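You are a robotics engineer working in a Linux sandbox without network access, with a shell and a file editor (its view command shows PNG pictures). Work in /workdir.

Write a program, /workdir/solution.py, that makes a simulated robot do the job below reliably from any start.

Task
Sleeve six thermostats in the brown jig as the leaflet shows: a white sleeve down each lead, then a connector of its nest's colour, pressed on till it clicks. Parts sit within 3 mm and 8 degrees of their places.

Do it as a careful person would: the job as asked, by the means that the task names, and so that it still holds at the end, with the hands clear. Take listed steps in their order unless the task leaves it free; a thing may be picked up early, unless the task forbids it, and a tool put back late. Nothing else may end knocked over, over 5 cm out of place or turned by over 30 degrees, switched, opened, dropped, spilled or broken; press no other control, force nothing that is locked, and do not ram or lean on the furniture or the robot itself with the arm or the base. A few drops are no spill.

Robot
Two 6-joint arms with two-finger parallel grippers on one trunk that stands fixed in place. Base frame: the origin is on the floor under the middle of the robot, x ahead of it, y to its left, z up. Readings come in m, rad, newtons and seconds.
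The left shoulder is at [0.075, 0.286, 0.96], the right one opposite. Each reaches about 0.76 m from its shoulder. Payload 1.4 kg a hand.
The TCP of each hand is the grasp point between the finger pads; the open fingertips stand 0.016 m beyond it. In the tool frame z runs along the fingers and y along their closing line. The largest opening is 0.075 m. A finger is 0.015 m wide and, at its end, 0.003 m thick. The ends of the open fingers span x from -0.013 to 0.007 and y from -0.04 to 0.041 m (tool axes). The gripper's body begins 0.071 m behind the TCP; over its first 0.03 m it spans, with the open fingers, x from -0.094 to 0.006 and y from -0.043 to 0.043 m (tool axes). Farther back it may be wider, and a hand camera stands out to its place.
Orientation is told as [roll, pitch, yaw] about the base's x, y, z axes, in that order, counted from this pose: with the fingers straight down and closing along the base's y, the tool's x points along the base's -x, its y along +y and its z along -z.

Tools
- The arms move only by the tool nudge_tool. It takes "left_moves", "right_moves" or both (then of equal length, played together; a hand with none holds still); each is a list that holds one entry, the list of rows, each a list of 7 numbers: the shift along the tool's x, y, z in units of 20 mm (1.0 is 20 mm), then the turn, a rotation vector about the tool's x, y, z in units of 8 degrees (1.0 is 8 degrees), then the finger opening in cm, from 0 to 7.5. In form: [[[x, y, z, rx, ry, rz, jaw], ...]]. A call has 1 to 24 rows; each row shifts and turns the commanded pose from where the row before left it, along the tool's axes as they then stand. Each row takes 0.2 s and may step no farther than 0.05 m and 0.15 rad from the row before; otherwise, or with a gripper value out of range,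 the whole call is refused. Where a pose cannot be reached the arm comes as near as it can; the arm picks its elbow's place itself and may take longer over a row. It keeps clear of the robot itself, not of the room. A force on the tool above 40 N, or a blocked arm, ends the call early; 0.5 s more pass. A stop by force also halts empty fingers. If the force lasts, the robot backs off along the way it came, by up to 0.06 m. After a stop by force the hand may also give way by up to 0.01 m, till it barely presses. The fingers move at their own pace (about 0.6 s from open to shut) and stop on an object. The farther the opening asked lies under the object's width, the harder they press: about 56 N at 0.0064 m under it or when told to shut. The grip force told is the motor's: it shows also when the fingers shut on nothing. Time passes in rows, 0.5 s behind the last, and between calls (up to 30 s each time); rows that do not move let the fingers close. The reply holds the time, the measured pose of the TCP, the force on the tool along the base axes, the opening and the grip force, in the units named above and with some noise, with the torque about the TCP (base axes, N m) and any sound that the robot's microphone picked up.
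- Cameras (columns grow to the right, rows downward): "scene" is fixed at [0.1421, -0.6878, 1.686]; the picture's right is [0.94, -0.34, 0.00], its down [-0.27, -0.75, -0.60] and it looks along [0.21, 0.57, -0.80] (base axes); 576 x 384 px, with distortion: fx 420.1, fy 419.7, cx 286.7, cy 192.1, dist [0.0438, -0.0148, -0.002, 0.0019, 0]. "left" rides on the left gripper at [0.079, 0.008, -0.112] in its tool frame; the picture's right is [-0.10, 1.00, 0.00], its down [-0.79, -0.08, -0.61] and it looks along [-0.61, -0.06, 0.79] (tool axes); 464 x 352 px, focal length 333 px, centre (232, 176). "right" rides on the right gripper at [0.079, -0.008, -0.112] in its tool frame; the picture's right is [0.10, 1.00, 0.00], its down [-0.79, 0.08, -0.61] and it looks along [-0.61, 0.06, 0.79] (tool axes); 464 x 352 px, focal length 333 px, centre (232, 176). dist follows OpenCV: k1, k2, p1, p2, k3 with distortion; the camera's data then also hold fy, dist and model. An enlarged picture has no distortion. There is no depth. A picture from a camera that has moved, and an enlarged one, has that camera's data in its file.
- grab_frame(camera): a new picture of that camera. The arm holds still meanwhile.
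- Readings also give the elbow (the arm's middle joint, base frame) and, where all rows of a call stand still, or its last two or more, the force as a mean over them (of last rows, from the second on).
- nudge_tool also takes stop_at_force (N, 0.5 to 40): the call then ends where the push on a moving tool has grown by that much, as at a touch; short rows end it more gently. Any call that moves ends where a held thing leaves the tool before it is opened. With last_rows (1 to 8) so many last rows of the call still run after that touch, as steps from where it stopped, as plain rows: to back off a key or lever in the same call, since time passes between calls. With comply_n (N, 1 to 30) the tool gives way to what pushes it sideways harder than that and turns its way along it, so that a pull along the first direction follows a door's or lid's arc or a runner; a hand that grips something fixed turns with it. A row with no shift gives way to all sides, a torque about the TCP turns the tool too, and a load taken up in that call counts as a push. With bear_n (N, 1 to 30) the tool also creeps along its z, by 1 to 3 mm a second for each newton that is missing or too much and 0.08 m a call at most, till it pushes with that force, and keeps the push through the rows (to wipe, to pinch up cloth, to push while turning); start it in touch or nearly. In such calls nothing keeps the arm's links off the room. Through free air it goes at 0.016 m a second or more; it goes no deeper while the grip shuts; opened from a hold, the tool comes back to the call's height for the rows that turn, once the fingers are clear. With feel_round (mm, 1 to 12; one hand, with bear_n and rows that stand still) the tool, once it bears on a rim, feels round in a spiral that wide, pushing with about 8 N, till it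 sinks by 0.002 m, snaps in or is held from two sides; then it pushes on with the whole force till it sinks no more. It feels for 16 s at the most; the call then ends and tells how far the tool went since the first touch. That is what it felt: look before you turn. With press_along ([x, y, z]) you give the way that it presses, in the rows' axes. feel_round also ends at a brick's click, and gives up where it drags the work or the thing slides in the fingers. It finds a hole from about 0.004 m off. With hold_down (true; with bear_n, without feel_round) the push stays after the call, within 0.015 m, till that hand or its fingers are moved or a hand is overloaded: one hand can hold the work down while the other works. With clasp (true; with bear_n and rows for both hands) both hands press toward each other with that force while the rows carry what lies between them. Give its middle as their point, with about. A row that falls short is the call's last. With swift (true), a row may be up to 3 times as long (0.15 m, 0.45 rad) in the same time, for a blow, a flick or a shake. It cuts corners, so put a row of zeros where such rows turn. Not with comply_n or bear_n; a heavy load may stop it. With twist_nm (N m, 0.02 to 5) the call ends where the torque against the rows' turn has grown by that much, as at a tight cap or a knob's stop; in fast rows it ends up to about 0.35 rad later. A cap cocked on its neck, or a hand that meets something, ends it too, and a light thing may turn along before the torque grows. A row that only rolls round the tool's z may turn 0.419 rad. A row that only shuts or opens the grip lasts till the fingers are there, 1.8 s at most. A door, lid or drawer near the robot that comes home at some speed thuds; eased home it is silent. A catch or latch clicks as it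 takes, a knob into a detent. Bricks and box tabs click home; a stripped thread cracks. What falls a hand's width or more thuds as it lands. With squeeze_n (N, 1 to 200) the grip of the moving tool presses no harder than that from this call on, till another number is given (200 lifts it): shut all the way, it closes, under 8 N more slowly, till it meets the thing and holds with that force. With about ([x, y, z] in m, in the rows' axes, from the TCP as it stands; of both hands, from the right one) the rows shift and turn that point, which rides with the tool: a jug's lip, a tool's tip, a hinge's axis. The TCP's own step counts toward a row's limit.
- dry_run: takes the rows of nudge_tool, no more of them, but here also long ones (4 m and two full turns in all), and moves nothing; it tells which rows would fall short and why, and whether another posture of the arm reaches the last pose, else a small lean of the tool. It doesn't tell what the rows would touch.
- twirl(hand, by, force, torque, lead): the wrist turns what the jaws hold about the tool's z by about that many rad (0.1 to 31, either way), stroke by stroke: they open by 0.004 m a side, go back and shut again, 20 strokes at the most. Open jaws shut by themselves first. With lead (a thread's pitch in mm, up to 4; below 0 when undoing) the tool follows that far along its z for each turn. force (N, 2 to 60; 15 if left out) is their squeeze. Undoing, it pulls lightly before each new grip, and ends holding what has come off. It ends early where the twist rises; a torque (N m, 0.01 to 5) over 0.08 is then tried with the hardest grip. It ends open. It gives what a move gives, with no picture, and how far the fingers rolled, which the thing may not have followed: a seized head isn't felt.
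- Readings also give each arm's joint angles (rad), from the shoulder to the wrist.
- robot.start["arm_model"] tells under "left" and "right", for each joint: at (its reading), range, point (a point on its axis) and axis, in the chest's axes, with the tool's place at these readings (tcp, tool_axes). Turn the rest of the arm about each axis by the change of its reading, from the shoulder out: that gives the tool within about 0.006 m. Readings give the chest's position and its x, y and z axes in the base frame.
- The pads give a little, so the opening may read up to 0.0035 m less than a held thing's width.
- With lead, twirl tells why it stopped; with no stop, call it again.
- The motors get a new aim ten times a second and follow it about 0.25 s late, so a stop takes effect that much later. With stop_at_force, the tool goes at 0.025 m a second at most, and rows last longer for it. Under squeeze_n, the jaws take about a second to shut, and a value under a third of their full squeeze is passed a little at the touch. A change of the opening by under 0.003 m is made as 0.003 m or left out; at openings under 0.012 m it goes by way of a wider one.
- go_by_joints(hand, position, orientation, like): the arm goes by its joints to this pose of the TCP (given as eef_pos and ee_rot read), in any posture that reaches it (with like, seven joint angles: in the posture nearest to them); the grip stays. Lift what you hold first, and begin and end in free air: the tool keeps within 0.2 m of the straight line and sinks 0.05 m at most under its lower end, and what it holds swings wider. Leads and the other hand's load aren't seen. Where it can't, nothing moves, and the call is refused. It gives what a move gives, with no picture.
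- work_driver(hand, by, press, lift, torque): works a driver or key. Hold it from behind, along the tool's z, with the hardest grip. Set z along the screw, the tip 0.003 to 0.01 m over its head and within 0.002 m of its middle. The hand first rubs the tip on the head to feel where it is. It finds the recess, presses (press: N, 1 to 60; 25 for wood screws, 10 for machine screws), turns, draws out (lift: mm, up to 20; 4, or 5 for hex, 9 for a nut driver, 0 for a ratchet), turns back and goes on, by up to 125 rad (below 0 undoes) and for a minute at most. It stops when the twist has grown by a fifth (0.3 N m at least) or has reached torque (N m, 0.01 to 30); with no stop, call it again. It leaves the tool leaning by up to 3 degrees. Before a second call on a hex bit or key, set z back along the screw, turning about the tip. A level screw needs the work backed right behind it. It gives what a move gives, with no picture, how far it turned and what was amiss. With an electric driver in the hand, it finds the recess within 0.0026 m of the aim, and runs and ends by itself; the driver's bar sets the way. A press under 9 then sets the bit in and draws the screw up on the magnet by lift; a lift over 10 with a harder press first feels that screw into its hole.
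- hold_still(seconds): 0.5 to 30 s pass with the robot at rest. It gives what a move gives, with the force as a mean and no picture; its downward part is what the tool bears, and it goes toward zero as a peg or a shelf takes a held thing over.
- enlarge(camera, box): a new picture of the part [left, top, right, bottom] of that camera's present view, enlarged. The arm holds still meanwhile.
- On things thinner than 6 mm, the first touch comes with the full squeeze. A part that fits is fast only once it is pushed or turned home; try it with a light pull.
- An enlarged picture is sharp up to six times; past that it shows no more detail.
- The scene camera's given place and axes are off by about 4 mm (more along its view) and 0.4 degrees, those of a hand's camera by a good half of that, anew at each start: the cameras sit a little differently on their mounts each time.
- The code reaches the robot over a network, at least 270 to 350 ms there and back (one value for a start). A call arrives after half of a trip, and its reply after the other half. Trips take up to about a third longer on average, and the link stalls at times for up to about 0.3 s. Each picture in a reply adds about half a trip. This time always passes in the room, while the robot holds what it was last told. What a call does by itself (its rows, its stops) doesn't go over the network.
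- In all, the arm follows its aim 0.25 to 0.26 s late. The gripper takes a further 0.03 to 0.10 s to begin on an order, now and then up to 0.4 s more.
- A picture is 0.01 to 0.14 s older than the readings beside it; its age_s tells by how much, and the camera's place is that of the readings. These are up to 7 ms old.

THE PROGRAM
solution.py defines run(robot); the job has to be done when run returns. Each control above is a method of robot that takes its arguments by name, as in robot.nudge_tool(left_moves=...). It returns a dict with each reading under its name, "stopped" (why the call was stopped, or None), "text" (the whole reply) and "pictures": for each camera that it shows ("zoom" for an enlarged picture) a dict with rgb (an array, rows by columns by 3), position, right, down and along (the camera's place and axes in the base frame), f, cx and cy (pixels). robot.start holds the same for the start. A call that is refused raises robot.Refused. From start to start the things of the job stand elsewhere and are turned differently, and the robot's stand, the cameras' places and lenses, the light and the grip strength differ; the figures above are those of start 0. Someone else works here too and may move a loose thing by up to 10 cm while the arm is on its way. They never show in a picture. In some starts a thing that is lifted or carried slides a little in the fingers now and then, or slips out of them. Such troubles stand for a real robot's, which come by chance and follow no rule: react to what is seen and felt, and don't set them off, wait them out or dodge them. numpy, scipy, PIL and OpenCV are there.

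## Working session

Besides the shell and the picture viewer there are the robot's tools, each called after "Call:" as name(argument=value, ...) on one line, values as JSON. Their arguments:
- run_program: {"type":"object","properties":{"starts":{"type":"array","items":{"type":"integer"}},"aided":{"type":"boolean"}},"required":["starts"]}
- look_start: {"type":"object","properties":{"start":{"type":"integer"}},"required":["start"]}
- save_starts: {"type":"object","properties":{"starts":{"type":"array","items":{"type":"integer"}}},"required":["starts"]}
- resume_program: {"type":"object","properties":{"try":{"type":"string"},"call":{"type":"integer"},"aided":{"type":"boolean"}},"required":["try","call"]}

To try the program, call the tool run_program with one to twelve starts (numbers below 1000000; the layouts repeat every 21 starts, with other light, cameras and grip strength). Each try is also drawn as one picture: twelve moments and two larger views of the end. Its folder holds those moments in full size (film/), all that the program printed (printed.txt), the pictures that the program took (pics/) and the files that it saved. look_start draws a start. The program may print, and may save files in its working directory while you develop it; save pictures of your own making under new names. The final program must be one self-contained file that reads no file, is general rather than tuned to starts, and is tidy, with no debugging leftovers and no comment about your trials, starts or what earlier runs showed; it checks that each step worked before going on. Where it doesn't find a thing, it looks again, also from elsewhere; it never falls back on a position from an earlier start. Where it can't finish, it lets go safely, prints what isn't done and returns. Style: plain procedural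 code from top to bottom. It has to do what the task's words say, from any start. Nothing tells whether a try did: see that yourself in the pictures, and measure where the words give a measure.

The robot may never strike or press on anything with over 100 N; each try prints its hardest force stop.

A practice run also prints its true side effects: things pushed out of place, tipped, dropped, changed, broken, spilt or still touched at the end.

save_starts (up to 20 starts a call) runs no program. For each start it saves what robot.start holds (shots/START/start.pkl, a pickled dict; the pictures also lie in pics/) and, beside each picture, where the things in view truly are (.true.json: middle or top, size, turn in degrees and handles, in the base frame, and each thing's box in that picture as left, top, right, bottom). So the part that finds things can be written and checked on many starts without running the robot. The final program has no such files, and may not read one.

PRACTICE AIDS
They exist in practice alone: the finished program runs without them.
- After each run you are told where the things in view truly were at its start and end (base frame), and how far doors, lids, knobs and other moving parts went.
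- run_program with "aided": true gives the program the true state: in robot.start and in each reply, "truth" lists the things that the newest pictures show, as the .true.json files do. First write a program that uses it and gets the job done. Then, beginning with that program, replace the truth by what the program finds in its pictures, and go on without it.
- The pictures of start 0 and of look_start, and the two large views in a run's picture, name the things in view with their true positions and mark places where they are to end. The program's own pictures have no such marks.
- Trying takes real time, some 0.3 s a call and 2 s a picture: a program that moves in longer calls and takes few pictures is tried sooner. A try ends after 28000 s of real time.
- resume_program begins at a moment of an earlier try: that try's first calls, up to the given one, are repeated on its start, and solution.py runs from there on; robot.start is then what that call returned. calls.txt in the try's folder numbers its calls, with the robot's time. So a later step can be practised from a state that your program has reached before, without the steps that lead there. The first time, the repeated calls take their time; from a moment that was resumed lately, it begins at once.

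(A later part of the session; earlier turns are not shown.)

Call:
run_program(starts=[3009,3010,3014,3018,3022,3011,3020,3003,3005,3007,3012,3016])

```text
start 3009: the program ran to its end; ended at 2278 s after 1317 calls; force stops 0; side effects: none; picture: runs/045_start3009/film.png
truly, at the start (base frame, m): stiff-lead thermostat middle [0.722, -0.36, 0.787], turned -72.0 degrees; short sleeve middle [0.229, -0.601, 0.777], turned -135.0 degrees; stiff-lead thermostat middle [0.479, -0.465, 0.787], turned -39.0 degrees; short sleeve middle [0.199, -0.631, 0.777], turned -135.0 degrees; stiff-lead thermostat middle [0.461, -0.006, 0.787], turned -2.0 degrees; short sleeve middle [0.17, -0.66, 0.777], turned -135.0 degrees; stiff-lead thermostat middle [0.277, -0.161, 0.787], turned 94.0 degrees; short sleeve middle [0.26, -0.632, 0.777], turned -135.0 degrees; stiff-lead thermostat middle [0.356, -0.482, 0.787], turned 49.0 degrees; short sleeve middle [0.23, -0.662, 0.777], turned -135.0 degrees; stiff-lead thermostat middle [0.659, -0.355, 0.787], turned 50.0 degrees; short sleeve middle [0.201, -0.692, 0.777], turned -135.0 degrees; red connector middle [0.206, -0.394, 0.745], turned -166.0 degrees; blue connector middle [0.283, -0.599, 0.744], turned 59.0 degrees; yellow connector middle [0.224, -0.743, 0.745], turned -46.0 degrees; blue connector middle [0.079, -0.554, 0.745], turned -60.0 degrees
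truly, at the end (base frame, m): stiff-lead thermostat middle [0.36, -0.397, 0.796], turned -135.0 degrees; short sleeve middle [0.393, -0.363, 0.791], turned -147.0 degrees; stiff-lead thermostat middle [0.394, -0.362, 0.796], turned -135.0 degrees; short sleeve middle [0.427, -0.329, 0.791], turned -137.0 degrees; stiff-lead thermostat middle [0.258, -0.498, 0.796], turned -135.0 degrees; short sleeve middle [0.326, -0.431, 0.791], turned -166.0 degrees; stiff-lead thermostat middle [0.293, -0.464, 0.796], turned -135.0 degrees; short sleeve middle [0.258, -0.498, 0.791], turned -130.0 degrees; stiff-lead thermostat middle [0.428, -0.329, 0.796], turned -135.0 degrees; short sleeve middle [0.359, -0.397, 0.791], turned -154.0 degrees; stiff-lead thermostat middle [0.326, -0.431, 0.796], turned -135.0 degrees; short sleeve middle [0.293, -0.465, 0.791], turned -120.0 degrees; red connector middle [0.292, -0.465, 0.845], turned 180.0 degrees; blue connector middle [0.394, -0.363, 0.845], turned -36.0 degrees; yellow connector middle [0.258, -0.498, 0.845], turned 173.0 degrees; blue connector middle [0.326, -0.43, 0.845], turned 9.0 degrees
cpu 206 nests [3, 3, 3, 3, 3, 3] good 18 troubles 2 lost 0 amiss 0 clock 2278 aside 6

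start 3010: the program ran to its end; ended at 4197 s after 2445 calls; force stops 0; side effects: none; picture: runs/045_start3010/film.png
truly, at the start (base frame, m): stiff-lead thermostat middle [0.29, -0.164, 0.787], turned 11.0 degrees; short sleeve middle [0.264, -0.495, 0.777], turned -135.0 degrees; stiff-lead thermostat middle [0.537, -0.147, 0.787], turned 94.0 degrees; short sleeve middle [0.235, -0.525, 0.777], turned -135.0 degrees; stiff-lead thermostat middle [0.456, -0.055, 0.787], turned 6.0 degrees; short sleeve middle [0.205, -0.554, 0.777], turned -135.0 degrees; stiff-lead thermostat middle [0.583, -0.271, 0.787], turned 112.0 degrees; short sleeve middle [0.296, -0.526, 0.777], turned -135.0 degrees; stiff-lead thermostat middle [0.64, -0.006, 0.787], turned 114.0 degrees; short sleeve middle [0.266, -0.556, 0.777], turned -135.0 degrees; stiff-lead thermostat middle [0.516, 0.013, 0.787], turned 106.0 degrees; short sleeve middle [0.236, -0.585, 0.777], turned -135.0 degrees; red connector middle [0.434, -0.234, 0.759], turned -176.0 degrees; yellow connector middle [0.389, -0.37, 0.745], turned -105.0 degrees; blue connector middle [0.219, -0.298, 0.745], turned 141.0 degrees; red connector middle [0.462, -0.418, 0.745], turned 27.0 degrees
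truly, at the end (base frame, m): stiff-lead thermostat middle [0.328, -0.358, 0.796], turned -135.0 degrees; short sleeve middle [0.393, 0.024, 0.746], turned -29.0 degrees; stiff-lead thermostat middle [0.464, -0.223, 0.796], turned -135.0 degrees; short sleeve middle [0.361, -0.326, 0.791], turned -123.0 degrees; stiff-lead thermostat middle [0.361, -0.325, 0.796], turned -135.0 degrees; short sleeve middle [0.328, -0.358, 0.791], turned -98.0 degrees; stiff-lead thermostat middle [0.394, 0.026, 0.747], turned -30.0 degrees; short sleeve middle [0.478, -0.379, 0.75], turned -23.0 degrees; stiff-lead thermostat middle [0.42, -0.249, 0.759], turned 159.0 degrees; short sleeve middle [0.323, -0.421, 0.751], turned -161.0 degrees; stiff-lead thermostat middle [0.48, -0.375, 0.75], turned 65.0 degrees; short sleeve middle [0.464, -0.222, 0.791], turned -110.0 degrees; red connector middle [0.464, -0.223, 0.845], turned 165.0 degrees; blue connector middle [0.361, -0.326, 0.845], turned -138.0 degrees; yellow connector middle [0.369, -0.016, 0.745], turned -27.0 degrees; blue connector middle [0.501, -0.331, 0.745], turned 154.0 degrees
cpu 386 nests [3, 0, 0, 3, 3, 0] good 9 troubles 57 lost 0 amiss 8 clock 4196 aside 11

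start 3014: the program ran to its end; ended at 3082 s after 1637 calls; force stops 0; side effects: none; picture: runs/045_start3014/film.png
truly, at the start (base frame, m): stiff-lead thermostat middle [0.397, -0.465, 0.787], turned 124.0 degrees; short sleeve middle [0.229, -0.53, 0.777], turned -135.0 degrees; stiff-lead thermostat middle [0.497, -0.154, 0.787], turned -165.0 degrees; short sleeve middle [0.199, -0.56, 0.777], turned -135.0 degrees; stiff-lead thermostat middle [0.417, -0.057, 0.787], turned 78.0 degrees; short sleeve middle [0.17, -0.59, 0.777], turned -135.0 degrees; stiff-lead thermostat middle [0.368, -0.085, 0.787], turned -158.0 degrees; short sleeve middle [0.26, -0.561, 0.777], turned -135.0 degrees; stiff-lead thermostat middle [0.307, -0.177, 0.787], turned 161.0 degrees; short sleeve middle [0.231, -0.591, 0.777], turned -135.0 degrees; stiff-lead thermostat middle [0.41, -0.147, 0.787], turned -100.0 degrees; short sleeve middle [0.201, -0.621, 0.777], turned -135.0 degrees; red connector middle [0.356, -0.574, 0.745], turned 93.0 degrees; blue connector middle [0.359, -0.226, 0.745], turned 129.0 degrees; yellow connector middle [0.226, -0.351, 0.745], turned 57.0 degrees; blue connector middle [0.382, -0.515, 0.745], turned -89.0 degrees
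truly, at the end (base frame, m): stiff-lead thermostat middle [0.291, -0.394, 0.796], turned -135.0 degrees; short sleeve middle [0.427, -0.258, 0.791], turned -123.0 degrees; stiff-lead thermostat middle [0.36, -0.326, 0.796], turned -135.0 degrees; short sleeve middle [0.36, -0.327, 0.791], turned -105.0 degrees; stiff-lead thermostat middle [0.395, -0.292, 0.796], turned -135.0 degrees; short sleeve middle [0.326, -0.359, 0.791], turned -162.0 degrees; stiff-lead thermostat middle [0.326, -0.359, 0.796], turned -135.0 degrees; short sleeve middle [0.395, -0.293, 0.791], turned -97.0 degrees; stiff-lead thermostat middle [0.258, -0.427, 0.796], turned -135.0 degrees; short sleeve middle [0.258, -0.427, 0.791], turned -107.0 degrees; stiff-lead thermostat middle [0.428, -0.258, 0.796], turned -135.0 degrees; short sleeve middle [0.344, -0.495, 0.773], turned 18.0 degrees; red connector middle [0.428, -0.258, 0.846], turned 132.0 degrees; blue connector middle [0.394, -0.292, 0.845], turned 135.0 degrees; yellow connector middle [0.36, -0.326, 0.845], turned 101.0 degrees; blue connector middle [0.326, -0.359, 0.845], turned 120.0 degrees
cpu 335 nests [3, 3, 3, 3, 1, 3] good 16 troubles 70 lost 0 amiss 2 clock 3081 aside 5

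start 3018: the program ran to its end; ended at 1882 s after 1147 calls; force stops 0; side effects: none; picture: runs/045_start3018/film.png
truly, at the start (base frame, m): stiff-lead thermostat middle [0.512, -0.122, 0.787], turned 23.0 degrees; short sleeve middle [0.229, -0.53, 0.777], turned -135.0 degrees; stiff-lead thermostat middle [0.562, -0.296, 0.787], turned -49.0 degrees; short sleeve middle [0.199, -0.56, 0.777], turned -135.0 degrees; stiff-lead thermostat middle [0.449, -0.424, 0.787], turned -83.0 degrees; short sleeve middle [0.17, -0.59, 0.777], turned -135.0 degrees; stiff-lead thermostat middle [0.618, -0.205, 0.787], turned -113.0 degrees; short sleeve middle [0.26, -0.561, 0.777], turned -135.0 degrees; stiff-lead thermostat middle [0.389, 0.007, 0.787], turned -4.0 degrees; short sleeve middle [0.231, -0.591, 0.777], turned -135.0 degrees; stiff-lead thermostat middle [0.648, -0.131, 0.787], turned -88.0 degrees; short sleeve middle [0.201, -0.621, 0.777], turned -135.0 degrees; blue connector middle [0.307, -0.574, 0.745], turned 119.0 degrees; yellow connector middle [0.352, -0.326, 0.756], turned -83.0 degrees; blue connector middle [0.119, -0.644, 0.745], turned 180.0 degrees; red connector middle [0.438, -0.474, 0.745], turned 130.0 degrees
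truly, at the end (base frame, m): stiff-lead thermostat middle [0.36, -0.325, 0.796], turned -135.0 degrees; short sleeve middle [0.428, -0.258, 0.791], turned -131.0 degrees; stiff-lead thermostat middle [0.428, -0.258, 0.796], turned -135.0 degrees; short sleeve middle [0.36, -0.325, 0.791], turned -161.0 degrees; stiff-lead thermostat middle [0.394, -0.291, 0.796], turned -135.0 degrees; short sleeve middle [0.258, -0.428, 0.791], turned -108.0 degrees; stiff-lead thermostat middle [0.325, -0.36, 0.796], turned -135.0 degrees; short sleeve middle [0.394, -0.291, 0.791], turned -131.0 degrees; stiff-lead thermostat middle [0.259, -0.428, 0.796], turned -135.0 degrees; short sleeve middle [0.326, -0.36, 0.791], turned -170.0 degrees; stiff-lead thermostat middle [0.291, -0.394, 0.796], turned -135.0 degrees; short sleeve middle [0.292, -0.394, 0.791], turned -179.0 degrees; red connector middle [0.428, -0.258, 0.845], turned 126.0 degrees; blue connector middle [0.394, -0.291, 0.845], turned 120.0 degrees; yellow connector middle [0.36, -0.325, 0.845], turned 142.0 degrees; blue connector middle [0.325, -0.359, 0.845], turned 120.0 degrees
cpu 183 nests [3, 3, 3, 3, 3, 3] good 18 troubles 1 lost 0 amiss 0 clock 1882 aside 3

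start 3022: the program ran to its end; ended at 3452 s after 1987 calls; force stops 0; side effects: none; picture: runs/045_start3022/film.png
truly, at the start (base frame, m): stiff-lead thermostat middle [0.434, 0.179, 0.787], turned -177.0 degrees; short sleeve middle [0.537, -0.213, 0.777], turned -90.0 degrees; stiff-lead thermostat middle [0.367, 0.225, 0.787], turned -89.0 degrees; short sleeve middle [0.537, -0.255, 0.777], turned -90.0 degrees; stiff-lead thermostat middle [0.358, -0.046, 0.787], turned -176.0 degrees; short sleeve middle [0.537, -0.297, 0.777], turned -90.0 degrees; stiff-lead thermostat middle [0.372, 0.031, 0.787], turned -82.0 degrees; short sleeve middle [0.581, -0.213, 0.777], turned -90.0 degrees; stiff-lead thermostat middle [0.417, 0.073, 0.787], turned -93.0 degrees; short sleeve middle [0.581, -0.255, 0.777], turned -90.0 degrees; stiff-lead thermostat middle [0.662, 0.288, 0.787], turned 33.0 degrees; short sleeve middle [0.581, -0.297, 0.777], turned -90.0 degrees; red connector middle [0.547, -0.167, 0.745], turned 144.0 degrees; blue connector middle [0.572, 0.054, 0.745], turned 117.0 degrees; yellow connector middle [0.558, -0.389, 0.745], turned 140.0 degrees; blue connector middle [0.483, -0.073, 0.753], turned 1.0 degrees
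truly, at the end (base frame, m): stiff-lead thermostat middle [0.495, 0.073, 0.759], turned 37.0 degrees; short sleeve middle [0.485, -0.12, 0.791], turned -79.0 degrees; stiff-lead thermostat middle [0.485, -0.072, 0.796], turned -90.0 degrees; short sleeve middle [0.486, -0.025, 0.791], turned -72.0 degrees; stiff-lead thermostat middle [0.485, 0.072, 0.796], turned -90.0 degrees; short sleeve middle [0.485, 0.071, 0.791], turned -76.0 degrees; stiff-lead thermostat middle [0.486, -0.024, 0.796], turned -90.0 degrees; short sleeve middle [0.486, -0.073, 0.791], turned -88.0 degrees; stiff-lead thermostat middle [0.486, 0.025, 0.796], turned -90.0 degrees; short sleeve middle [0.486, 0.024, 0.791], turned -50.0 degrees; stiff-lead thermostat middle [0.485, -0.12, 0.796], turned -90.0 degrees; short sleeve middle [0.521, 0.039, 0.754], turned -150.0 degrees; red connector middle [0.485, -0.072, 0.845], turned 127.0 degrees; blue connector middle [0.485, 0.072, 0.845], turned 87.0 degrees; yellow connector middle [0.485, -0.12, 0.845], turned 174.0 degrees; blue connector middle [0.485, -0.024, 0.845], turned -84.0 degrees
cpu 354 nests [0, 3, 3, 3, 3, 3] good 15 troubles 13 lost 0 amiss 2 clock 3451 aside 8

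start 3011: the program ran to its end; ended at 2639 s after 1405 calls; force stops 0; side effects: none; picture: runs/045_start3011/film.png
truly, at the start (base frame, m): stiff-lead thermostat middle [0.398, -0.087, 0.787], turned -73.0 degrees; short sleeve middle [0.37, -0.389, 0.777], turned -135.0 degrees; stiff-lead thermostat middle [0.711, -0.039, 0.787], turned -40.0 degrees; short sleeve middle [0.341, -0.419, 0.777], turned -135.0 degrees; stiff-lead thermostat middle [0.732, 0.037, 0.787], turned -150.0 degrees; short sleeve middle [0.311, -0.448, 0.777], turned -135.0 degrees; stiff-lead thermostat middle [0.495, -0.293, 0.787], turned 16.0 degrees; short sleeve middle [0.402, -0.42, 0.777], turned -135.0 degrees; stiff-lead thermostat middle [0.488, 0.05, 0.787], turned 66.0 degrees; short sleeve middle [0.372, -0.45, 0.777], turned -135.0 degrees; stiff-lead thermostat middle [0.664, -0.099, 0.787], turned 120.0 degrees; short sleeve middle [0.342, -0.479, 0.777], turned -135.0 degrees; red connector middle [0.517, -0.141, 0.759], turned -54.0 degrees; blue connector middle [0.329, -0.283, 0.745], turned 110.0 degrees; yellow connector middle [0.415, -0.353, 0.745], turned -143.0 degrees; blue connector middle [0.412, -0.468, 0.745], turned 54.0 degrees
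truly, at the end (base frame, m): stiff-lead thermostat middle [0.502, -0.185, 0.796], turned -135.0 degrees; short sleeve middle [0.433, -0.252, 0.791], turned -160.0 degrees; stiff-lead thermostat middle [0.4, -0.287, 0.796], turned -134.0 degrees; short sleeve middle [0.536, -0.151, 0.791], turned -50.0 degrees; stiff-lead thermostat middle [0.569, -0.117, 0.796], turned -135.0 degrees; short sleeve middle [0.467, -0.219, 0.791], turned -135.0 degrees; stiff-lead thermostat middle [0.433, -0.252, 0.796], turned -135.0 degrees; short sleeve middle [0.399, -0.287, 0.791], turned -146.0 degrees; stiff-lead thermostat middle [0.467, -0.218, 0.796], turned -135.0 degrees; short sleeve middle [0.569, -0.117, 0.791], turned -105.0 degrees; stiff-lead thermostat middle [0.536, -0.151, 0.796], turned -135.0 degrees; short sleeve middle [0.502, -0.185, 0.791], turned -101.0 degrees; red connector middle [0.433, -0.252, 0.845], turned 134.0 degrees; blue connector middle [0.536, -0.151, 0.845], turned 158.0 degrees; yellow connector middle [0.4, -0.287, 0.845], turned 129.0 degrees; blue connector middle [0.467, -0.218, 0.845], turned 150.0 degrees
cpu 275 nests [3, 3, 3, 3, 3, 3] good 18 troubles 11 lost 0 amiss 1 clock 2638 aside 6

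start 3020: the program ran to its end; ended at 2273 s after 1288 calls; force stops 0; side effects: none; picture: runs/045_start3020/film.png
truly, at the start (base frame, m): stiff-lead thermostat middle [0.452, -0.355, 0.787], turned -80.0 degrees; short sleeve middle [0.3, -0.46, 0.777], turned -135.0 degrees; stiff-lead thermostat middle [0.725, -0.207, 0.787], turned -111.0 degrees; short sleeve middle [0.27, -0.489, 0.777], turned -135.0 degrees; stiff-lead thermostat middle [0.354, -0.1, 0.787], turned 120.0 degrees; short sleeve middle [0.24, -0.519, 0.777], turned -135.0 degrees; stiff-lead thermostat middle [0.603, -0.139, 0.787], turned 138.0 degrees; short sleeve middle [0.331, -0.491, 0.777], turned -135.0 degrees; stiff-lead thermostat middle [0.486, -0.026, 0.787], turned -86.0 degrees; short sleeve middle [0.301, -0.52, 0.777], turned -135.0 degrees; stiff-lead thermostat middle [0.549, -0.056, 0.787], turned 155.0 degrees; short sleeve middle [0.272, -0.55, 0.777], turned -135.0 degrees; red connector middle [0.316, -0.278, 0.745], turned 17.0 degrees; yellow connector middle [0.524, -0.34, 0.745], turned -2.0 degrees; blue connector middle [0.353, -0.265, 0.745], turned -41.0 degrees; red connector middle [0.363, -0.46, 0.745], turned -156.0 degrees
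truly, at the end (base frame, m): stiff-lead thermostat middle [0.498, -0.188, 0.796], turned -135.0 degrees; short sleeve middle [0.431, -0.255, 0.791], turned -152.0 degrees; stiff-lead thermostat middle [0.431, -0.255, 0.796], turned -135.0 degrees; short sleeve middle [0.364, -0.322, 0.791], turned -145.0 degrees; stiff-lead thermostat middle [0.328, -0.357, 0.796], turned -135.0 degrees; short sleeve middle [0.328, -0.357, 0.791], turned -173.0 degrees; stiff-lead thermostat middle [0.465, -0.222, 0.796], turned -135.0 degrees; short sleeve middle [0.397, -0.29, 0.791], turned -98.0 degrees; stiff-lead thermostat middle [0.363, -0.323, 0.796], turned -135.0 degrees; short sleeve middle [0.499, -0.188, 0.791], turned -108.0 degrees; stiff-lead thermostat middle [0.397, -0.29, 0.796], turned -135.0 degrees; short sleeve middle [0.464, -0.221, 0.791], turned -143.0 degrees; red connector middle [0.363, -0.323, 0.845], turned 106.0 degrees; blue connector middle [0.397, -0.29, 0.845], turned 141.0 degrees; yellow connector middle [0.431, -0.255, 0.845], turned 133.0 degrees; blue connector middle [0.465, -0.222, 0.845], turned 76.0 degrees
cpu 223 nests [3, 3, 3, 3, 3, 3] good 18 troubles 2 lost 0 amiss 0 clock 2273 aside 4

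start 3003: the program ran to its end; ended at 2277 s after 1326 calls; force stops 0; side effects: none; picture: runs/045_start3003/film.png
truly, at the start (base frame, m): stiff-lead thermostat middle [0.552, -0.102, 0.787], turned 48.0 degrees; short sleeve middle [0.537, -0.213, 0.777], turned -90.0 degrees; stiff-lead thermostat middle [0.636, 0.177, 0.787], turned -151.0 degrees; short sleeve middle [0.537, -0.255, 0.777], turned -90.0 degrees; stiff-lead thermostat middle [0.387, -0.083, 0.787], turned -96.0 degrees; short sleeve middle [0.537, -0.297, 0.777], turned -90.0 degrees; stiff-lead thermostat middle [0.323, 0.098, 0.787], turned -108.0 degrees; short sleeve middle [0.581, -0.213, 0.777], turned -90.0 degrees; stiff-lead thermostat middle [0.283, 0.157, 0.787], turned 101.0 degrees; short sleeve middle [0.581, -0.255, 0.777], turned -90.0 degrees; stiff-lead thermostat middle [0.387, 0.212, 0.787], turned 1.0 degrees; short sleeve middle [0.581, -0.297, 0.777], turned -90.0 degrees; red connector middle [0.636, -0.335, 0.745], turned 13.0 degrees; blue connector middle [0.629, -0.056, 0.745], turned 39.0 degrees; yellow connector middle [0.362, 0.027, 0.745], turned 59.0 degrees; blue connector middle [0.556, -0.349, 0.745], turned -8.0 degrees
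truly, at the end (base frame, m): stiff-lead thermostat middle [0.485, -0.071, 0.796], turned -90.0 degrees; short sleeve middle [0.486, -0.119, 0.791], turned -46.0 degrees; stiff-lead thermostat middle [0.486, 0.072, 0.796], turned -90.0 degrees; short sleeve middle [0.484, -0.024, 0.791], turned -68.0 degrees; stiff-lead thermostat middle [0.485, 0.12, 0.796], turned -90.0 degrees; short sleeve middle [0.485, 0.072, 0.791], turned -84.0 degrees; stiff-lead thermostat middle [0.486, -0.119, 0.796], turned -90.0 degrees; short sleeve middle [0.485, -0.071, 0.791], turned -120.0 degrees; stiff-lead thermostat middle [0.484, -0.025, 0.796], turned -90.0 degrees; short sleeve middle [0.485, 0.024, 0.791], turned -79.0 degrees; stiff-lead thermostat middle [0.485, 0.024, 0.796], turned -90.0 degrees; short sleeve middle [0.485, 0.12, 0.791], turned -127.0 degrees; red connector middle [0.485, -0.072, 0.845], turned -178.0 degrees; blue connector middle [0.484, -0.025, 0.845], turned -82.0 degrees; yellow connector middle [0.485, 0.024, 0.845], turned 108.0 degrees; blue connector middle [0.485, 0.072, 0.845], turned 154.0 degrees
cpu 218 nests [3, 3, 3, 3, 3, 3] good 18 troubles 1 lost 0 amiss 0 clock 2277 aside 5

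start 3005: the program ran to its end; ended at 2205 s after 1307 calls; force stops 0; side effects: none; picture: runs/045_start3005/film.png
truly, at the start (base frame, m): stiff-lead thermostat middle [0.469, 0.213, 0.787], turned -51.0 degrees; short sleeve middle [0.537, -0.213, 0.777], turned -90.0 degrees; stiff-lead thermostat middle [0.554, 0.103, 0.787], turned 153.0 degrees; short sleeve middle [0.537, -0.255, 0.777], turned -90.0 degrees; stiff-lead thermostat middle [0.558, -0.068, 0.787], turned 0.0 degrees; stiff-lead thermostat middle [0.588, 0.231, 0.787], turned -131.0 degrees; stiff-lead thermostat middle [0.4, 0.379, 0.787], turned 1.0 degrees; stiff-lead thermostat middle [0.357, 0.28, 0.787], turned 65.0 degrees; short sleeve middle [0.581, -0.297, 0.777], turned -90.0 degrees; red connector middle [0.401, -0.013, 0.745], turned 156.0 degrees; blue connector middle [0.457, -0.028, 0.759], turned 146.0 degrees; yellow connector middle [0.425, 0.018, 0.745], turned 133.0 degrees; blue connector middle [0.627, -0.265, 0.745], turned 72.0 degrees; red connector middle [0.519, -0.395, 0.745], turned -171.0 degrees; yellow connector middle [0.376, -0.025, 0.745], turned -61.0 degrees
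truly, at the end (base frame, m): stiff-lead thermostat middle [0.486, 0.119, 0.796], turned -90.0 degrees; short sleeve middle [0.485, -0.025, 0.791], turned -44.0 degrees; stiff-lead thermostat middle [0.484, 0.071, 0.796], turned -90.0 degrees; short sleeve middle [0.486, -0.072, 0.791], turned -44.0 degrees; stiff-lead thermostat middle [0.485, -0.072, 0.796], turned -90.0 degrees; short sleeve middle [0.484, 0.071, 0.791], turned -86.0 degrees; stiff-lead thermostat middle [0.486, -0.025, 0.796], turned -90.0 degrees; short sleeve middle [0.485, -0.121, 0.791], turned -44.0 degrees; stiff-lead thermostat middle [0.486, -0.12, 0.796], turned -90.0 degrees; short sleeve middle [0.485, 0.023, 0.791], turned -79.0 degrees; stiff-lead thermostat middle [0.486, 0.024, 0.796], turned -90.0 degrees; red connector middle [0.485, 0.119, 0.845], turned 177.0 degrees; blue connector middle [0.484, 0.072, 0.845], turned -172.0 degrees; yellow connector middle [0.486, 0.024, 0.845], turned 172.0 degrees; blue connector middle [0.485, -0.024, 0.845], turned -180.0 degrees; red connector middle [0.485, -0.072, 0.845], turned -180.0 degrees
cpu 203 nests [3, 3, 3, 3, 3, 3] good 18 troubles 3 lost 1 amiss 0 clock 2205 aside 4

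start 3007: the program ran to its end; ended at 2026 s after 1181 calls; force stops 0; side effects: none; picture: runs/045_start3007/film.png
truly, at the start (base frame, m): stiff-lead thermostat middle [0.536, 0.358, 0.787], turned 132.0 degrees; short sleeve middle [0.537, -0.213, 0.777], turned -90.0 degrees; stiff-lead thermostat middle [0.522, 0.188, 0.787], turned 20.0 degrees; short sleeve middle [0.537, -0.255, 0.777], turned -90.0 degrees; stiff-lead thermostat middle [0.65, 0.205, 0.787], turned -178.0 degrees; short sleeve middle [0.537, -0.297, 0.777], turned -90.0 degrees; stiff-lead thermostat middle [0.418, -0.081, 0.787], turned 47.0 degrees; short sleeve middle [0.581, -0.213, 0.777], turned -90.0 degrees; stiff-lead thermostat middle [0.518, 0.285, 0.787], turned 154.0 degrees; short sleeve middle [0.581, -0.255, 0.777], turned -90.0 degrees; stiff-lead thermostat middle [0.392, 0.077, 0.787], turned 115.0 degrees; short sleeve middle [0.581, -0.297, 0.777], turned -90.0 degrees; red connector middle [0.438, 0.087, 0.745], turned -16.0 degrees; blue connector middle [0.601, -0.149, 0.745], turned -14.0 degrees; yellow connector middle [0.535, -0.352, 0.745], turned -65.0 degrees; blue connector middle [0.4, -0.285, 0.745], turned 24.0 degrees
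truly, at the end (base frame, m): stiff-lead thermostat middle [0.485, -0.12, 0.796], turned -90.0 degrees; short sleeve middle [0.485, -0.119, 0.791], turned -89.0 degrees; stiff-lead thermostat middle [0.484, 0.12, 0.796], turned -90.0 degrees; short sleeve middle [0.485, -0.072, 0.791], turned -38.0 degrees; stiff-lead thermostat middle [0.486, -0.024, 0.796], turned -90.0 degrees; stiff-lead thermostat middle [0.485, -0.072, 0.796], turned -90.0 degrees; short sleeve middle [0.486, -0.023, 0.791], turned -27.0 degrees; stiff-lead thermostat middle [0.485, 0.025, 0.796], turned -90.0 degrees; stiff-lead thermostat middle [0.485, 0.072, 0.796], turned -90.0 degrees; red connector middle [0.485, -0.072, 0.845], turned -155.0 degrees; blue connector middle [0.485, -0.024, 0.845], turned -169.0 degrees; yellow connector middle [0.485, -0.12, 0.845], turned 168.0 degrees; blue connector middle [0.485, 0.072, 0.845], turned -166.0 degrees; red connector middle [0.484, 0.12, 0.845], turned 174.0 degrees; yellow connector middle [0.485, 0.024, 0.845], turned 165.0 degrees; ceramic spacer middle [0.455, 0.466, 0.767], turned -90.0 degrees
cpu 196 nests [3, 3, 3, 3, 3, 3] good 18 troubles 0 lost 0 amiss 0 clock 2026 aside 3

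start 3012: the program ran to its end; ended at 2088 s after 1272 calls; force stops 0; side effects: none; picture: runs/045_start3012/film.png
truly, at the start (base frame, m): stiff-lead thermostat middle [0.615, 0.074, 0.787], turned 51.0 degrees; short sleeve middle [0.537, -0.163, 0.777], turned -90.0 degrees; stiff-lead thermostat middle [0.297, 0.27, 0.787], turned 110.0 degrees; short sleeve middle [0.537, -0.205, 0.777], turned -90.0 degrees; stiff-lead thermostat middle [0.357, 0.251, 0.787], turned -29.0 degrees; short sleeve middle [0.537, -0.247, 0.777], turned -90.0 degrees; stiff-lead thermostat middle [0.449, 0.357, 0.787], turned -147.0 degrees; short sleeve middle [0.581, -0.163, 0.777], turned -90.0 degrees; stiff-lead thermostat middle [0.636, 0.307, 0.787], turned -2.0 degrees; short sleeve middle [0.581, -0.205, 0.777], turned -90.0 degrees; stiff-lead thermostat middle [0.551, 0.224, 0.787], turned 9.0 degrees; short sleeve middle [0.581, -0.247, 0.777], turned -90.0 degrees; red connector middle [0.521, -0.116, 0.745], turned 24.0 degrees; blue connector middle [0.488, -0.314, 0.745], turned 81.0 degrees; yellow connector middle [0.554, -0.128, 0.745], turned 167.0 degrees; blue connector middle [0.561, -0.289, 0.745], turned -74.0 degrees
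truly, at the end (base frame, m): stiff-lead thermostat middle [0.485, 0.075, 0.796], turned -90.0 degrees; short sleeve middle [0.485, -0.021, 0.791], turned -45.0 degrees; stiff-lead thermostat middle [0.486, -0.021, 0.796], turned -90.0 degrees; short sleeve middle [0.484, 0.025, 0.791], turned -52.0 degrees; stiff-lead thermostat middle [0.485, 0.17, 0.796], turned -90.0 degrees; short sleeve middle [0.485, 0.123, 0.791], turned -58.0 degrees; stiff-lead thermostat middle [0.486, -0.071, 0.796], turned -90.0 degrees; short sleeve middle [0.486, -0.071, 0.791], turned -1.0 degrees; stiff-lead thermostat middle [0.485, 0.122, 0.796], turned -91.0 degrees; short sleeve middle [0.485, 0.075, 0.791], turned -120.0 degrees; stiff-lead thermostat middle [0.484, 0.025, 0.796], turned -90.0 degrees; short sleeve middle [0.484, 0.17, 0.791], turned -114.0 degrees; red connector middle [0.485, 0.17, 0.845], turned -166.0 degrees; blue connector middle [0.485, 0.122, 0.845], turned -179.0 degrees; yellow connector middle [0.485, 0.074, 0.845], turned -174.0 degrees; blue connector middle [0.484, 0.025, 0.845], turned 157.0 degrees
cpu 199 nests [3, 3, 3, 3, 3, 3] good 18 troubles 0 lost 0 amiss 0 clock 2088 aside 2

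start 3016: the program ran to its end; ended at 2554 s after 1508 calls; force stops 2, the hardest at 40 N; side effects: none; picture: runs/045_start3016/film.png
truly, at the start (base frame, m): stiff-lead thermostat middle [0.57, -0.042, 0.787], turned -59.0 degrees; stiff-lead thermostat middle [0.701, 0.176, 0.787], turned 52.0 degrees; short sleeve middle [0.537, -0.355, 0.777], turned -90.0 degrees; stiff-lead thermostat middle [0.33, 0.107, 0.787], turned 26.0 degrees; short sleeve middle [0.537, -0.397, 0.777], turned -90.0 degrees; stiff-lead thermostat middle [0.251, 0.038, 0.787], turned -111.0 degrees; short sleeve middle [0.581, -0.313, 0.777], turned -90.0 degrees; stiff-lead thermostat middle [0.404, 0.062, 0.787], turned -47.0 degrees; short sleeve middle [0.581, -0.355, 0.777], turned -90.0 degrees; stiff-lead thermostat middle [0.496, 0.145, 0.787], turned 107.0 degrees; short sleeve middle [0.581, -0.397, 0.777], turned -90.0 degrees; red connector middle [0.401, -0.287, 0.745], turned -5.0 degrees; blue connector middle [0.678, -0.42, 0.745], turned -29.0 degrees; yellow connector middle [0.526, -0.243, 0.745], turned 77.0 degrees; blue connector middle [0.43, -0.203, 0.745], turned 127.0 degrees; red connector middle [0.565, -0.185, 0.745], turned 111.0 degrees
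truly, at the end (base frame, m): stiff-lead thermostat middle [0.485, -0.076, 0.796], turned -90.0 degrees; short sleeve middle [0.486, -0.172, 0.791], turned -23.0 degrees; stiff-lead thermostat middle [0.486, -0.123, 0.796], turned -90.0 degrees; short sleeve middle [0.485, -0.219, 0.791], turned -42.0 degrees; stiff-lead thermostat middle [0.486, -0.171, 0.796], turned -90.0 degrees; short sleeve middle [0.485, -0.027, 0.791], turned -27.0 degrees; stiff-lead thermostat middle [0.485, -0.219, 0.796], turned -90.0 degrees; short sleeve middle [0.485, -0.076, 0.791], turned -19.0 degrees; stiff-lead thermostat middle [0.485, 0.02, 0.796], turned -90.0 degrees; short sleeve middle [0.485, -0.123, 0.791], turned -37.0 degrees; stiff-lead thermostat middle [0.485, -0.027, 0.796], turned -91.0 degrees; short sleeve middle [0.486, 0.02, 0.791], turned -53.0 degrees; red connector middle [0.486, -0.171, 0.845], turned 139.0 degrees; blue connector middle [0.486, -0.123, 0.845], turned 173.0 degrees; yellow connector middle [0.484, -0.219, 0.845], turned 164.0 degrees; blue connector middle [0.485, -0.028, 0.845], turned 163.0 degrees
cpu 255 nests [3, 3, 3, 3, 3, 3] good 18 troubles 8 lost 0 amiss 0 clock 2554 aside 12
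```

```bash
cd /workdir; cat ev.sh; grep -E "TAKE|FIT|ASIDE|VERIFIED|AMISS|LOST|SEARCH|STRAY|PRESS AGAIN|TROUBLE|STOPPED|thud|CHECK" runs/045_start3010/log.txt | cut -c1-150 | head -130
```

```text
#!/bin/bash
# ev.sh RUNDIR [t0 t1] : main events
awk -v a=${2:-0} -v b=${3:-99999} '$1+0>=a && $1+0<=b' runs/$1/log.txt | grep "TAKE\|TROUBLE\|ASIDE\|DROPPED\|SEARCH\|LOST\|AMISS\|STOPPED\|FIT\|STRAY\|AGAIN\|TEXT\|gone\|Not done" | grep -v "snap" | cut -c1-${W:-150} | head -${N:-50}
  78.8 CHECKPOINT thermostat
  78.8 SEARCH connector
 125.1 TAKE connector red right cost 0.11 pitch -15.0 grip [-12.46  -0.01  19.08] 20.0
 145.8 ASIDE connector [ 373.26 -158.03  747.5 ]
 181.2 TAKE connector blue right cost 0.64 pitch -30.0 grip [-12.86  -0.     9.  ] 20.0
 208.2 ASIDE connector [ 278.24 -253.93  747.5 ]
 241.1 TAKE thermostat yellow right cost 0.08 pitch 25.0 grip [ 0.  0. 35.] 22.4
 258.0 FIT thermostat 0 0.0 25.1
 316.8 VERIFIED thermostat 0 [np.True_]
 323.8 TAKE thermostat yellow right cost 0.08 pitch 25.0 grip [ 0.  0. 35.] 22.4
 344.9 FIT thermostat 2 0.0 25.32
 387.5 VERIFIED thermostat 2 [np.True_]
 402.5 TAKE thermostat yellow right cost 0.08 pitch 25.0 grip [ 0.  0. 35.] 22.4
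 421.0 FIT thermostat 3 0.0 25.3
 477.3 VERIFIED thermostat 3 [np.True_]
 490.7 TAKE thermostat yellow right cost 0.08 pitch 25.0 grip [ 0.  0. 35.] 22.4
 510.1 FIT thermostat 4 0.0 25.18
 559.5 VERIFIED thermostat 4 [np.True_]
 576.9 TAKE thermostat yellow right cost 1.97 pitch 32.5 grip [ 0.  0. 47.] 22.4
 595.3 FIT thermostat 1 1.85 32.38
 659.0 VERIFIED thermostat 1 [np.True_]
 672.9 TAKE thermostat yellow right cost 0.91 pitch 47.5 grip [ 0.  0. 35.] 22.4
 689.2 TROUBLE: the thermostat lies otherwise than was thought
 701.0 TAKE thermostat yellow right cost 1.05 pitch 47.5 grip [ 0.  0. 35.] 22.4
 720.4 ASIDE thermostat [524.82 -44.8  740.  ]
 755.9 TAKE thermostat yellow right cost 1.61 pitch -20.0 grip [ 0.  0. 35.] 22.4
 774.1 FIT thermostat 5 0.44 -20.07
 825.6 VERIFIED thermostat 5 [np.True_]
 825.6 CHECKPOINT sleeve
 832.9 TAKE sleeve None right cost 0.49 pitch 25.0 grip [ 0.  0. 55.] 25.0
 853.6 FIT sleeve 2 0.36 25.2
 917.3 VERIFIED sleeve 2 [np.True_]
 922.8 TAKE sleeve None right cost 0.45 pitch 25.0 grip [ 0.  0. 55.] 25.0
 944.8 FIT sleeve 1 0.33 25.05
1002.8 VERIFIED sleeve 1 [np.True_]
1008.3 TAKE sleeve None right cost 0.62 pitch 25.0 grip [ 0.  0. 55.] 25.0
1030.0 FIT sleeve 3 0.37 25.25
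1087.0 VERIFIED sleeve 3 [np.True_]
1091.9 TAKE sleeve None right cost 0.5 pitch 25.0 grip [ 0.  0. 55.] 25.0
1113.0 FIT sleeve 5 0.35 25.35
1168.4 VERIFIED sleeve 5 [np.True_]
1172.8 TAKE sleeve None right cost 0.53 pitch 25.0 grip [ 0.  0. 55.] 25.0
1189.9 FIT sleeve 4 0.34 25.18
1249.9 VERIFIED sleeve 4 [np.True_]
1254.4 TAKE sleeve None right cost 0.49 pitch 25.0 grip [ 0.  0. 55.] 25.0
1274.3 FIT sleeve 0 0.34 25.06
1345.1 VERIFIED sleeve 0 [np.True_]
1345.1 CHECKPOINT connector
1352.7 TAKE connector yellow right cost 0.21 pitch -22.5 grip [13.08  0.   20.47] 20.0
1378.7 FIT connector 2 0.06 67.12
1451.5 VERIFIED connector 2 [np.True_]
1456.6 TAKE connector red right cost 0.0 pitch -15.0 grip [-13.01   0.    18.86] 20.0
1489.3 FIT connector 0 0.0 74.77
1555.9 VERIFIED connector 0 [np.True_]
1561.5 TAKE connector blue right cost 0.02 pitch -15.0 grip [-13.01   0.    18.86] 20.0
1588.1 FIT connector 1 0.04 75.18
1651.7 VERIFIED connector 1 [np.True_]
1657.9 TAKE connector red right cost 2.74 pitch -15.0 grip [-14.72   3.13  18.86] 20.0
1680.1 FIT connector 4 1.41 74.28
1745.1 VERIFIED connector 4 [np.True_]
1770.8 TAKE connector blue right cost 3.88 pitch -10.0 grip [12.8   4.26 13.  ] 37.0
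1795.7 ASIDE connector [ 258.34 -111.1   747.5 ]
1842.8 TAKE connector yellow right cost 4.14 pitch -37.5 grip [14.07  2.99 23.41] 14.0
1863.9 TROUBLE: the fingers came down on top of the connector
1877.2 TAKE connector blue right cost 0.44 pitch -30.0 grip [-12.86   0.    22.  ] 20.0
1903.9 FIT connector 3 0.05 60.57
1974.4 VERIFIED connector 3 [np.True_]
1989.1 TAKE connector yellow right cost 0.8 pitch -37.5 grip [-12.35  -0.    23.41] 20.0
2012.2 FIT connector 5 0.0 52.26
2065.5 TROUBLE in fit: the connector did not go onto the lead
2068.8 FIT connector 5 1.0 52.26
2103.8 TROUBLE in fit: the cameras do not agree on where the connector is
2105.6 FIT connector 5 2.0 52.26
2134.7 TROUBLE in fit: the end of the connector does not show
2137.7 FIT connector 5 3.0 52.26
2167.7 TROUBLE in fit: the cameras do not agree on where the connector is
2169.6 TROUBLE: the connector could not be fitted
2169.6 ASIDE connector [ 241.57 -284.56  747.5 ]
2207.6 VERIFIED sleeve 5 [np.True_]
2216.2 TAKE connector yellow right cost 0.61 pitch -37.5 grip [-12.35  -0.    23.41] 20.0
2243.3 FIT connector 5 0.0 52.87
2296.2 TROUBLE in fit: the cameras do not agree on where the connector is
2298.1 FIT connector 5 1.0 52.87
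2339.3 TROUBLE in fit: the cameras do not agree on where the connector is
2341.4 FIT connector 5 2.0 52.87
2352.0 TROUBLE in fit: the lead does not show
2354.3 FIT connector 5 3.0 52.87
2359.8 TROUBLE in fit: the lead does not show
2362.2 TROUBLE: the connector could not be fitted
2362.2 ASIDE connector [ 241.57 -284.56  747.5 ]
2412.0 AMISS sleeve 5 [None, None, None]
2412.0 CHECKPOINT sleeve
2412.0 SEARCH sleeve
2455.2 STRAY [ 206.72 -355.21  745.    242.18 -289.44  745.  ] ('sleeve', array([ 209., -344.,  742.,  242., -287.,  742.]))
2470.5 TAKE sleeve None right cost 2.15 pitch -30.0 grip [ 0.01 14.86 39.5 ] 16.0
2498.6 FIT sleeve 5 0.45 59.92
2517.1 TROUBLE in fit: the lead does not show
2519.4 FIT sleeve 5 1.45 59.92
2527.9 TROUBLE in fit: the lead does not show
2530.2 FIT sleeve 5 2.45 59.92
2535.8 TROUBLE in fit: the lead does not show
2538.1 FIT sleeve 5 3.45 59.92
2545.3 TROUBLE in fit: the lead does not show
2547.6 FIT sleeve 5 4.45 59.92
2553.3 TROUBLE in fit: the lead does not show
2555.7 FIT sleeve 5 5.45 59.92
2561.2 TROUBLE in fit: the lead does not show
2563.6 FIT sleeve 5 6.45 59.92
2569.2 TROUBLE in fit: the lead does not show
2571.5 FIT sleeve 5 7.45 59.92
2577.0 TROUBLE in fit: the lead does not show
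2579.3 TROUBLE: the sleeve could not be fitted
2579.3 ASIDE sleeve [ 260.19 -129.7   745.5 ]
2627.8 AMISS thermostat 5 [None, None, None]
2627.8 CHECKPOINT thermostat
2642.9 TROUBLE: a thermostat is no longer where it was
2647.2 SEARCH thermostat
2671.7 STRAY [ 435.95 -249.67  759.    480.3  -200.15  745.  ] ('sleeve', array([ 441., -241.,  766.,  483., -190.,  760.]))
2675.3 STRAY [ 457.93 -221.03  759.    500.48 -177.1   745.  ] None
2679.7 STRAY [ 438.18 -292.94  745.    470.26 -201.25  759.  ] None
2694.0 STRAY [ 359.54 -457.41  745.    321.89 -429.84  745.  ] None
2707.7 STRAY [ 303.69 -401.88  759.    354.1  -451.95  745.  ] ('sleeve', array([ 308., -407.,  757.,  354., -453.,  747.]))
2857.5 SEARCH thermostat
2884.2 STRAY [ 454.39 -225.48  759.    500.21 -177.18  745.  ] None
2888.6 STRAY [ 438.17 -292.93  745.    470.24 -201.24  759.  ] None
3033.5 TROUBLE: a connector does not show where it should
3041.1 TROUBLE: a connector does not show where it should
3041.1 SEARCH thermostat
3064.1 STRAY [ 458.1  -220.81  759.    500.3  -177.33  745.  ] None
3076.6 STRAY [ 438.18 -292.94  745.    470.25 -201.25  759.  ] None
```

```bash
cd /workdir; awk '$1+0>=1989 && $1+0<=2365' runs/045_start3010/log.txt | grep -v "sleeved\|  end " | cut -c1-130 | head -150
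```

```text
1989.1   either [297] connector [0.89 0.88] [1.04 1.03]
1989.1 examined connector yellow [ 329.05 -222.06  744.5 ] 134.25 0.0 0.89
1989.1 TAKE connector yellow right cost 0.8 pitch -37.5 grip [-12.35  -0.    23.41] 20.0
1997.6   either [298] connector [0.95 0.92] [1.1  1.07]
1997.6   line up 298 [ 1.07 -2.12  0.25] 0.95
2003.4    lower [-0.2  -0.66  3.08] 2.02 [0.2 0.9 2.2]
2004.7    lower [ 0.12 -0.41  2.48] 2.92 [-3.  -2.6 13. ]
2004.7   touch [-0.16  0.29  3.48]
2009.7 shut connector 7.8
2012.2   held 299 [-0.88 -0.45 -0.02] 0.97
2012.2 FIT connector 5 0.0 52.26
2036.2     lead 301 -2.3 0.71
2036.2     lead 300 5.59 0.83
2036.2   over 300 part -5.28 -1.44 0.0 0.76
2036.2   over 301 part -5.24 -0.22 12.56 0.62
2036.2   foot [-1.7  -6.12 14.55] [4.48 2.69]
2042.8     lead 302 0.76 0.76
2042.8   over 302 part 3.68 -4.62 0.0 0.64
2042.8   over 303 part -0.94 -0.35 10.54 0.74
2042.8   foot [-1.45  2.29  1.6 ] [5.31 3.5 ]
2049.1     lead 304 1.78 0.65
2049.1   over 304 part -0.01 2.38 0.0 0.74
2049.1   over 305 part -0.53 2.73 5.51 0.8
2049.1   foot [-1.31  0.31  6.52] [5.26 2.99]
2056.7    lower [-0.18 -0.78  2.4 ] -1.29 [-0.3  2.5  0. ]
2058.0    lower [-0.07 -0.98  0.9 ] -1.29 [ 0.3 -1.6  1.6]
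2059.2    lower [-0.1  -0.92 -0.3 ] -0.99 [-0.2  0.7  2.4]
2060.5    lower [-0.19 -0.71 -1.68] -0.89 [-0.5  0.   2.3]
2061.8    lower [ 0.91 -0.7  -2.01] 0.21 [-1.8 -0.7  4.3]
2063.0    lower [ 0.91 -0.59 -2.01] 1.71 [-1.  -0.8  3.4]
2064.3    lower [ 2.21  0.96 -1.99] 2.91 [-0.5  3.1  3.9]
2065.5    lower [ 2.01  1.11 -2.17] 4.11 [-0.3  1.7  4.1]
2065.5     lead 306 0.65 0.73
2065.5   over 306 part 1.17 1.74 0.0 0.73
2065.5   over 307 part -1.34 0.94 3.5 0.77
2065.5   foot [ 0.53  1.55 -0.85] [1.36 1.38]
2065.5 on lead? [ 0.53  1.55 -0.85]
2065.5 TROUBLE in fit: the connector did not go onto the lead
2068.8 FIT connector 5 1.0 52.26
2074.7     lead 309 1.11 0.79
2074.7     lead 308 -1.27 0.5
2074.7   over 308 part 1.58 -5.5 0.0 0.73
2074.7   over 309 part -5.18 0.26 11.59 0.64
2074.7   foot [-6.48 -2.06  9.87] [7.66 4.9 ]
2081.2     lead 310 2.61 0.76
2081.2   over 310 part -4.0 -2.85 0.0 0.76
2081.2   over 311 part -0.74 2.09 7.39 0.74
2081.2   foot [-2.38 -6.7   3.41] [7.88 5.51]
2086.4     lead 312 5.95 0.8
2086.4   over 312 part -0.52 0.5 0.0 0.57
2086.4   over 313 part -0.68 3.13 1.93 0.78
2086.4   foot [-1.09 -0.93  5.79] [1.17 0.91]
2092.6     lead 314 5.61 0.86
2092.6   over 314 part 0.92 -0.24 0.0 0.53
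2092.6   over 315 part -0.04 0.54 0.93 0.81
2092.6   foot [0.58 0.62 4.59] [0.44 0.37]
2098.8     lead 316 5.0 0.74
2098.8   over 316 part -3.02 5.13 0.0 0.62
2098.8   over 317 part -0.1 1.2 1.84 0.77
2098.8   foot [-2.2  -4.58  6.35] [1.04 0.71]
2103.8 TROUBLE in fit: the cameras do not agree on where the connector is
2105.6 FIT connector 5 2.0 52.26
2112.0     lead 319 1.85 0.83
2112.0     lead 318 2.73 0.84
2112.0   over 318 part -2.59 0.26 0.0 0.76
2112.0   over 319 part -7.13 1.26 13.5 0.65
2112.0   foot [-3.82 -7.67 16.52] [4.34 3.36]
2118.5     lead 320 5.85 0.65
2118.5   over 320 part -3.02 4.65 0.0 0.79
2118.5   over 321 part -0.89 -2.07 13.26 0.72
2118.5   foot [ 0.45 -3.99  5.66] [5.37 3.76]
2123.5     lead 322 -0.09 0.76
2123.5   over 322 part -2.24 3.21 0.0 0.58
2123.5   over 323 part -0.28 -5.08 11.42 0.76
2123.5   foot [ 0.44 -2.29  2.54] [5.48 3.38]
2129.7     lead 324 1.94 0.59
2129.7   over 324 part 3.88 5.11 0.0 0.51
2129.7   over 325 part 0.52 -5.04 -0.45 0.77
2129.7   foot [-0.06  3.99  5.88] [0.16 0.34]
2134.7     lead 326 -4.94 0.55
2134.7   over 326 part 3.84 4.86 0.0 0.43
2134.7 TROUBLE in fit: the end of the connector does not show
2137.7 FIT connector 5 3.0 52.26
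2143.9     lead 329 0.72 0.64
2143.9     lead 328 3.3 0.66
2143.9   over 328 part -2.97 4.68 0.0 0.75
2143.9   over 329 part -3.54 7.14 0.0 0.57
2143.9   foot [ 0.43 -5.07 22.12] [-1.02 -0.44]
2149.2     lead 330 -0.51 0.63
2149.2   over 330 part 3.95 -5.09 0.0 0.65
2149.2   over 331 part -1.15 -0.04 1.96 0.58
2149.2   foot [-2.45  2.8   1.98] [0.97 0.49]
2154.1     lead 332 -3.37 0.51
2154.1   over 332 part 2.82 -4.14 0.0 0.71
2154.1   over 333 part -2.4 -4.24 11.78 0.59
2154.1   foot [-3.27  1.63 -0.11] [5.12 3.08]
2156.6     lead 334 -0.15 0.85
2156.6   over 334 part -3.2 -0.72 0.0 0.8
2156.6   over 335 part -0.62 0.64 12.56 0.64
2156.6   foot [ 1.05 -3.42  4.08] [5.39 3.56]
2161.5     lead 336 3.59 0.58
2161.5   over 336 part -3.94 5.02 0.0 0.69
2161.5   over 337 part -0.13 0.22 11.21 0.74
2161.5   foot [ 1.31 -3.47  6.2 ] [5.12 3.33]
2167.7 TROUBLE in fit: the cameras do not agree on where the connector is
2169.6 TROUBLE: the connector could not be fitted
2169.6 ASIDE connector [ 241.57 -284.56  747.5 ]
2191.2    lower [-0.41 -0.23  5.02] 2.73 [-0.2 -0.3  1.7]
2192.4    lower [ 0.22 -0.18  2.27] 1.93 [-2.3 -0.4  2.4]
2193.7    lower [ 0.15 -0.11  0.78] 2.43 [-1.9 -2.1  1.7]
2195.0    lower [ 0.21 -0.32 -0.52] 3.13 [-2.5 -1.2  2.5]
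2196.2    lower [-0.   -0.8  -0.71] 4.83 [0.5 0.5 5.6]
2197.5    lower [-0.37 -1.81 -0.85] 6.53 [-0.2  2.   9.6]
2207.6   verify sleeve 339 0.89 0.76
2207.6 VERIFIED sleeve 5 [np.True_]
2216.2   either [341] connector [0.98 0.94] [1.13 1.09]
2216.2 examined connector yellow [ 245.36 -277.55  744.5 ] 62.87 0.0 0.98
2216.2 TAKE connector yellow right cost 0.61 pitch -37.5 grip [-12.35  -0.    23.41] 20.0
2226.0   either [342] connector [0.96 0.93] [1.11 1.08]
2226.0   line up 342 [-0.8   0.86 -0.02] 0.96
2232.0    lower [ 0.01 -0.32  4.44] 3.06 [-1.  -2.3  1.8]
2233.2    lower [-0.14 -0.26  3.04] 3.16 [-1.6 -1.8  1.7]
2234.5    lower [-0.07 -0.31  3.04] 4.66 [-1.6 -1.7  5.2]
2235.8    lower [-0.24 -0.56  3.03] 6.16 [0.3 0.5 8.6]
2235.8   touch [0.27 0.29 4.03]
2240.8 shut connector 7.4
2243.3   held 343 [-0.92  0.35  0.03] 0.94
2243.3 FIT connector 5 0.0 52.87
2265.6     lead 345 -0.89 0.92
2265.6     lead 344 3.31 0.86
2265.6   over 344 part -3.99 3.56 0.0 0.75
2265.6   over 345 part 0.53 2.3 1.94 0.8
2265.6   foot [ 2.06 -3.34 16.48] [0.29 0.53]
2272.2     lead 346 0.97 0.88
2272.2   over 346 part 2.13 -0.04 0.0 0.65
2272.2   over 347 part 1.21 1.4 3.57 0.81
2272.2   foot [4.52 3.33 8.32] [1.4  1.23]
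2278.6     lead 348 5.06 0.79
2278.6   over 348 part -3.94 -0.79 0.0 0.65
2278.6   over 349 part 0.48 2.25 0.1 0.82
2278.6   foot [ 4.34 -2.05  7.23] [-1.27 -0.42]
2284.8     lead 350 3.99 0.71
2284.8   over 350 part 1.25 -5.2 0.0 0.78
2284.8   over 351 part 1.13 3.85 -0.25 0.82
2284.8   foot [2.38 3.73 3.7 ] [-0.48 -0.25]
2291.2     lead 352 2.39 0.71
2291.2   over 352 part 1.95 -3.89 0.0 0.78
2291.2   over 353 part 0.22 5.15 -0.71 0.8
2291.2   foot [-0.55  1.79  3.94] [ 0.38 -0.01]
2296.2 TROUBLE in fit: the cameras do not agree on where the connector is
```

```bash
cd /workdir; python3 ms.py 4 0.8 045_3010:300-311; sed -n 110,237p src/60_parts.py | grep -n "def " ; cat ms.py
```

```text
8:    def shrunk(image):
28:def freedom(shifts=(), turns=()):
35:def across_sight(view, part):
41:def fit_part(views, part, ways, reach=3 * MM):
51:    def painted(y):
54:    def misfit(y):
71:def across_view(view, point, direction=UP):
76:def find_rod(view, a, b, radius, reach, slant):
103:def find_end(view, frame, radius, length, reach):
# ms.py cols scale run:n run:a-b ...
import sys
exec(open('/workdir/dv.py').read())
cols=int(sys.argv[1]);sc=float(sys.argv[2]);ims=[]
for w in sys.argv[3:]:
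    if ':' in w:r,w=w.split(':');r=r.replace('_','_start')
    a,b=(w.split('-')+[w])[:2]
    for k in range(int(a),int(b)+1):
        v=load(r,k);ims.append(draw(v,scale=sc*464/v['rgb'].shape[1],flip=bool(v['arm']),gain=float(np.clip(110/np.percentile(v['grey'],70),1,2)),text='%s %d %s t=%.0f'%(r[-2:],k,v['arm']['side'] if v['arm'] else 'scene',v['clock'])))
sheet(ims,cols)
```

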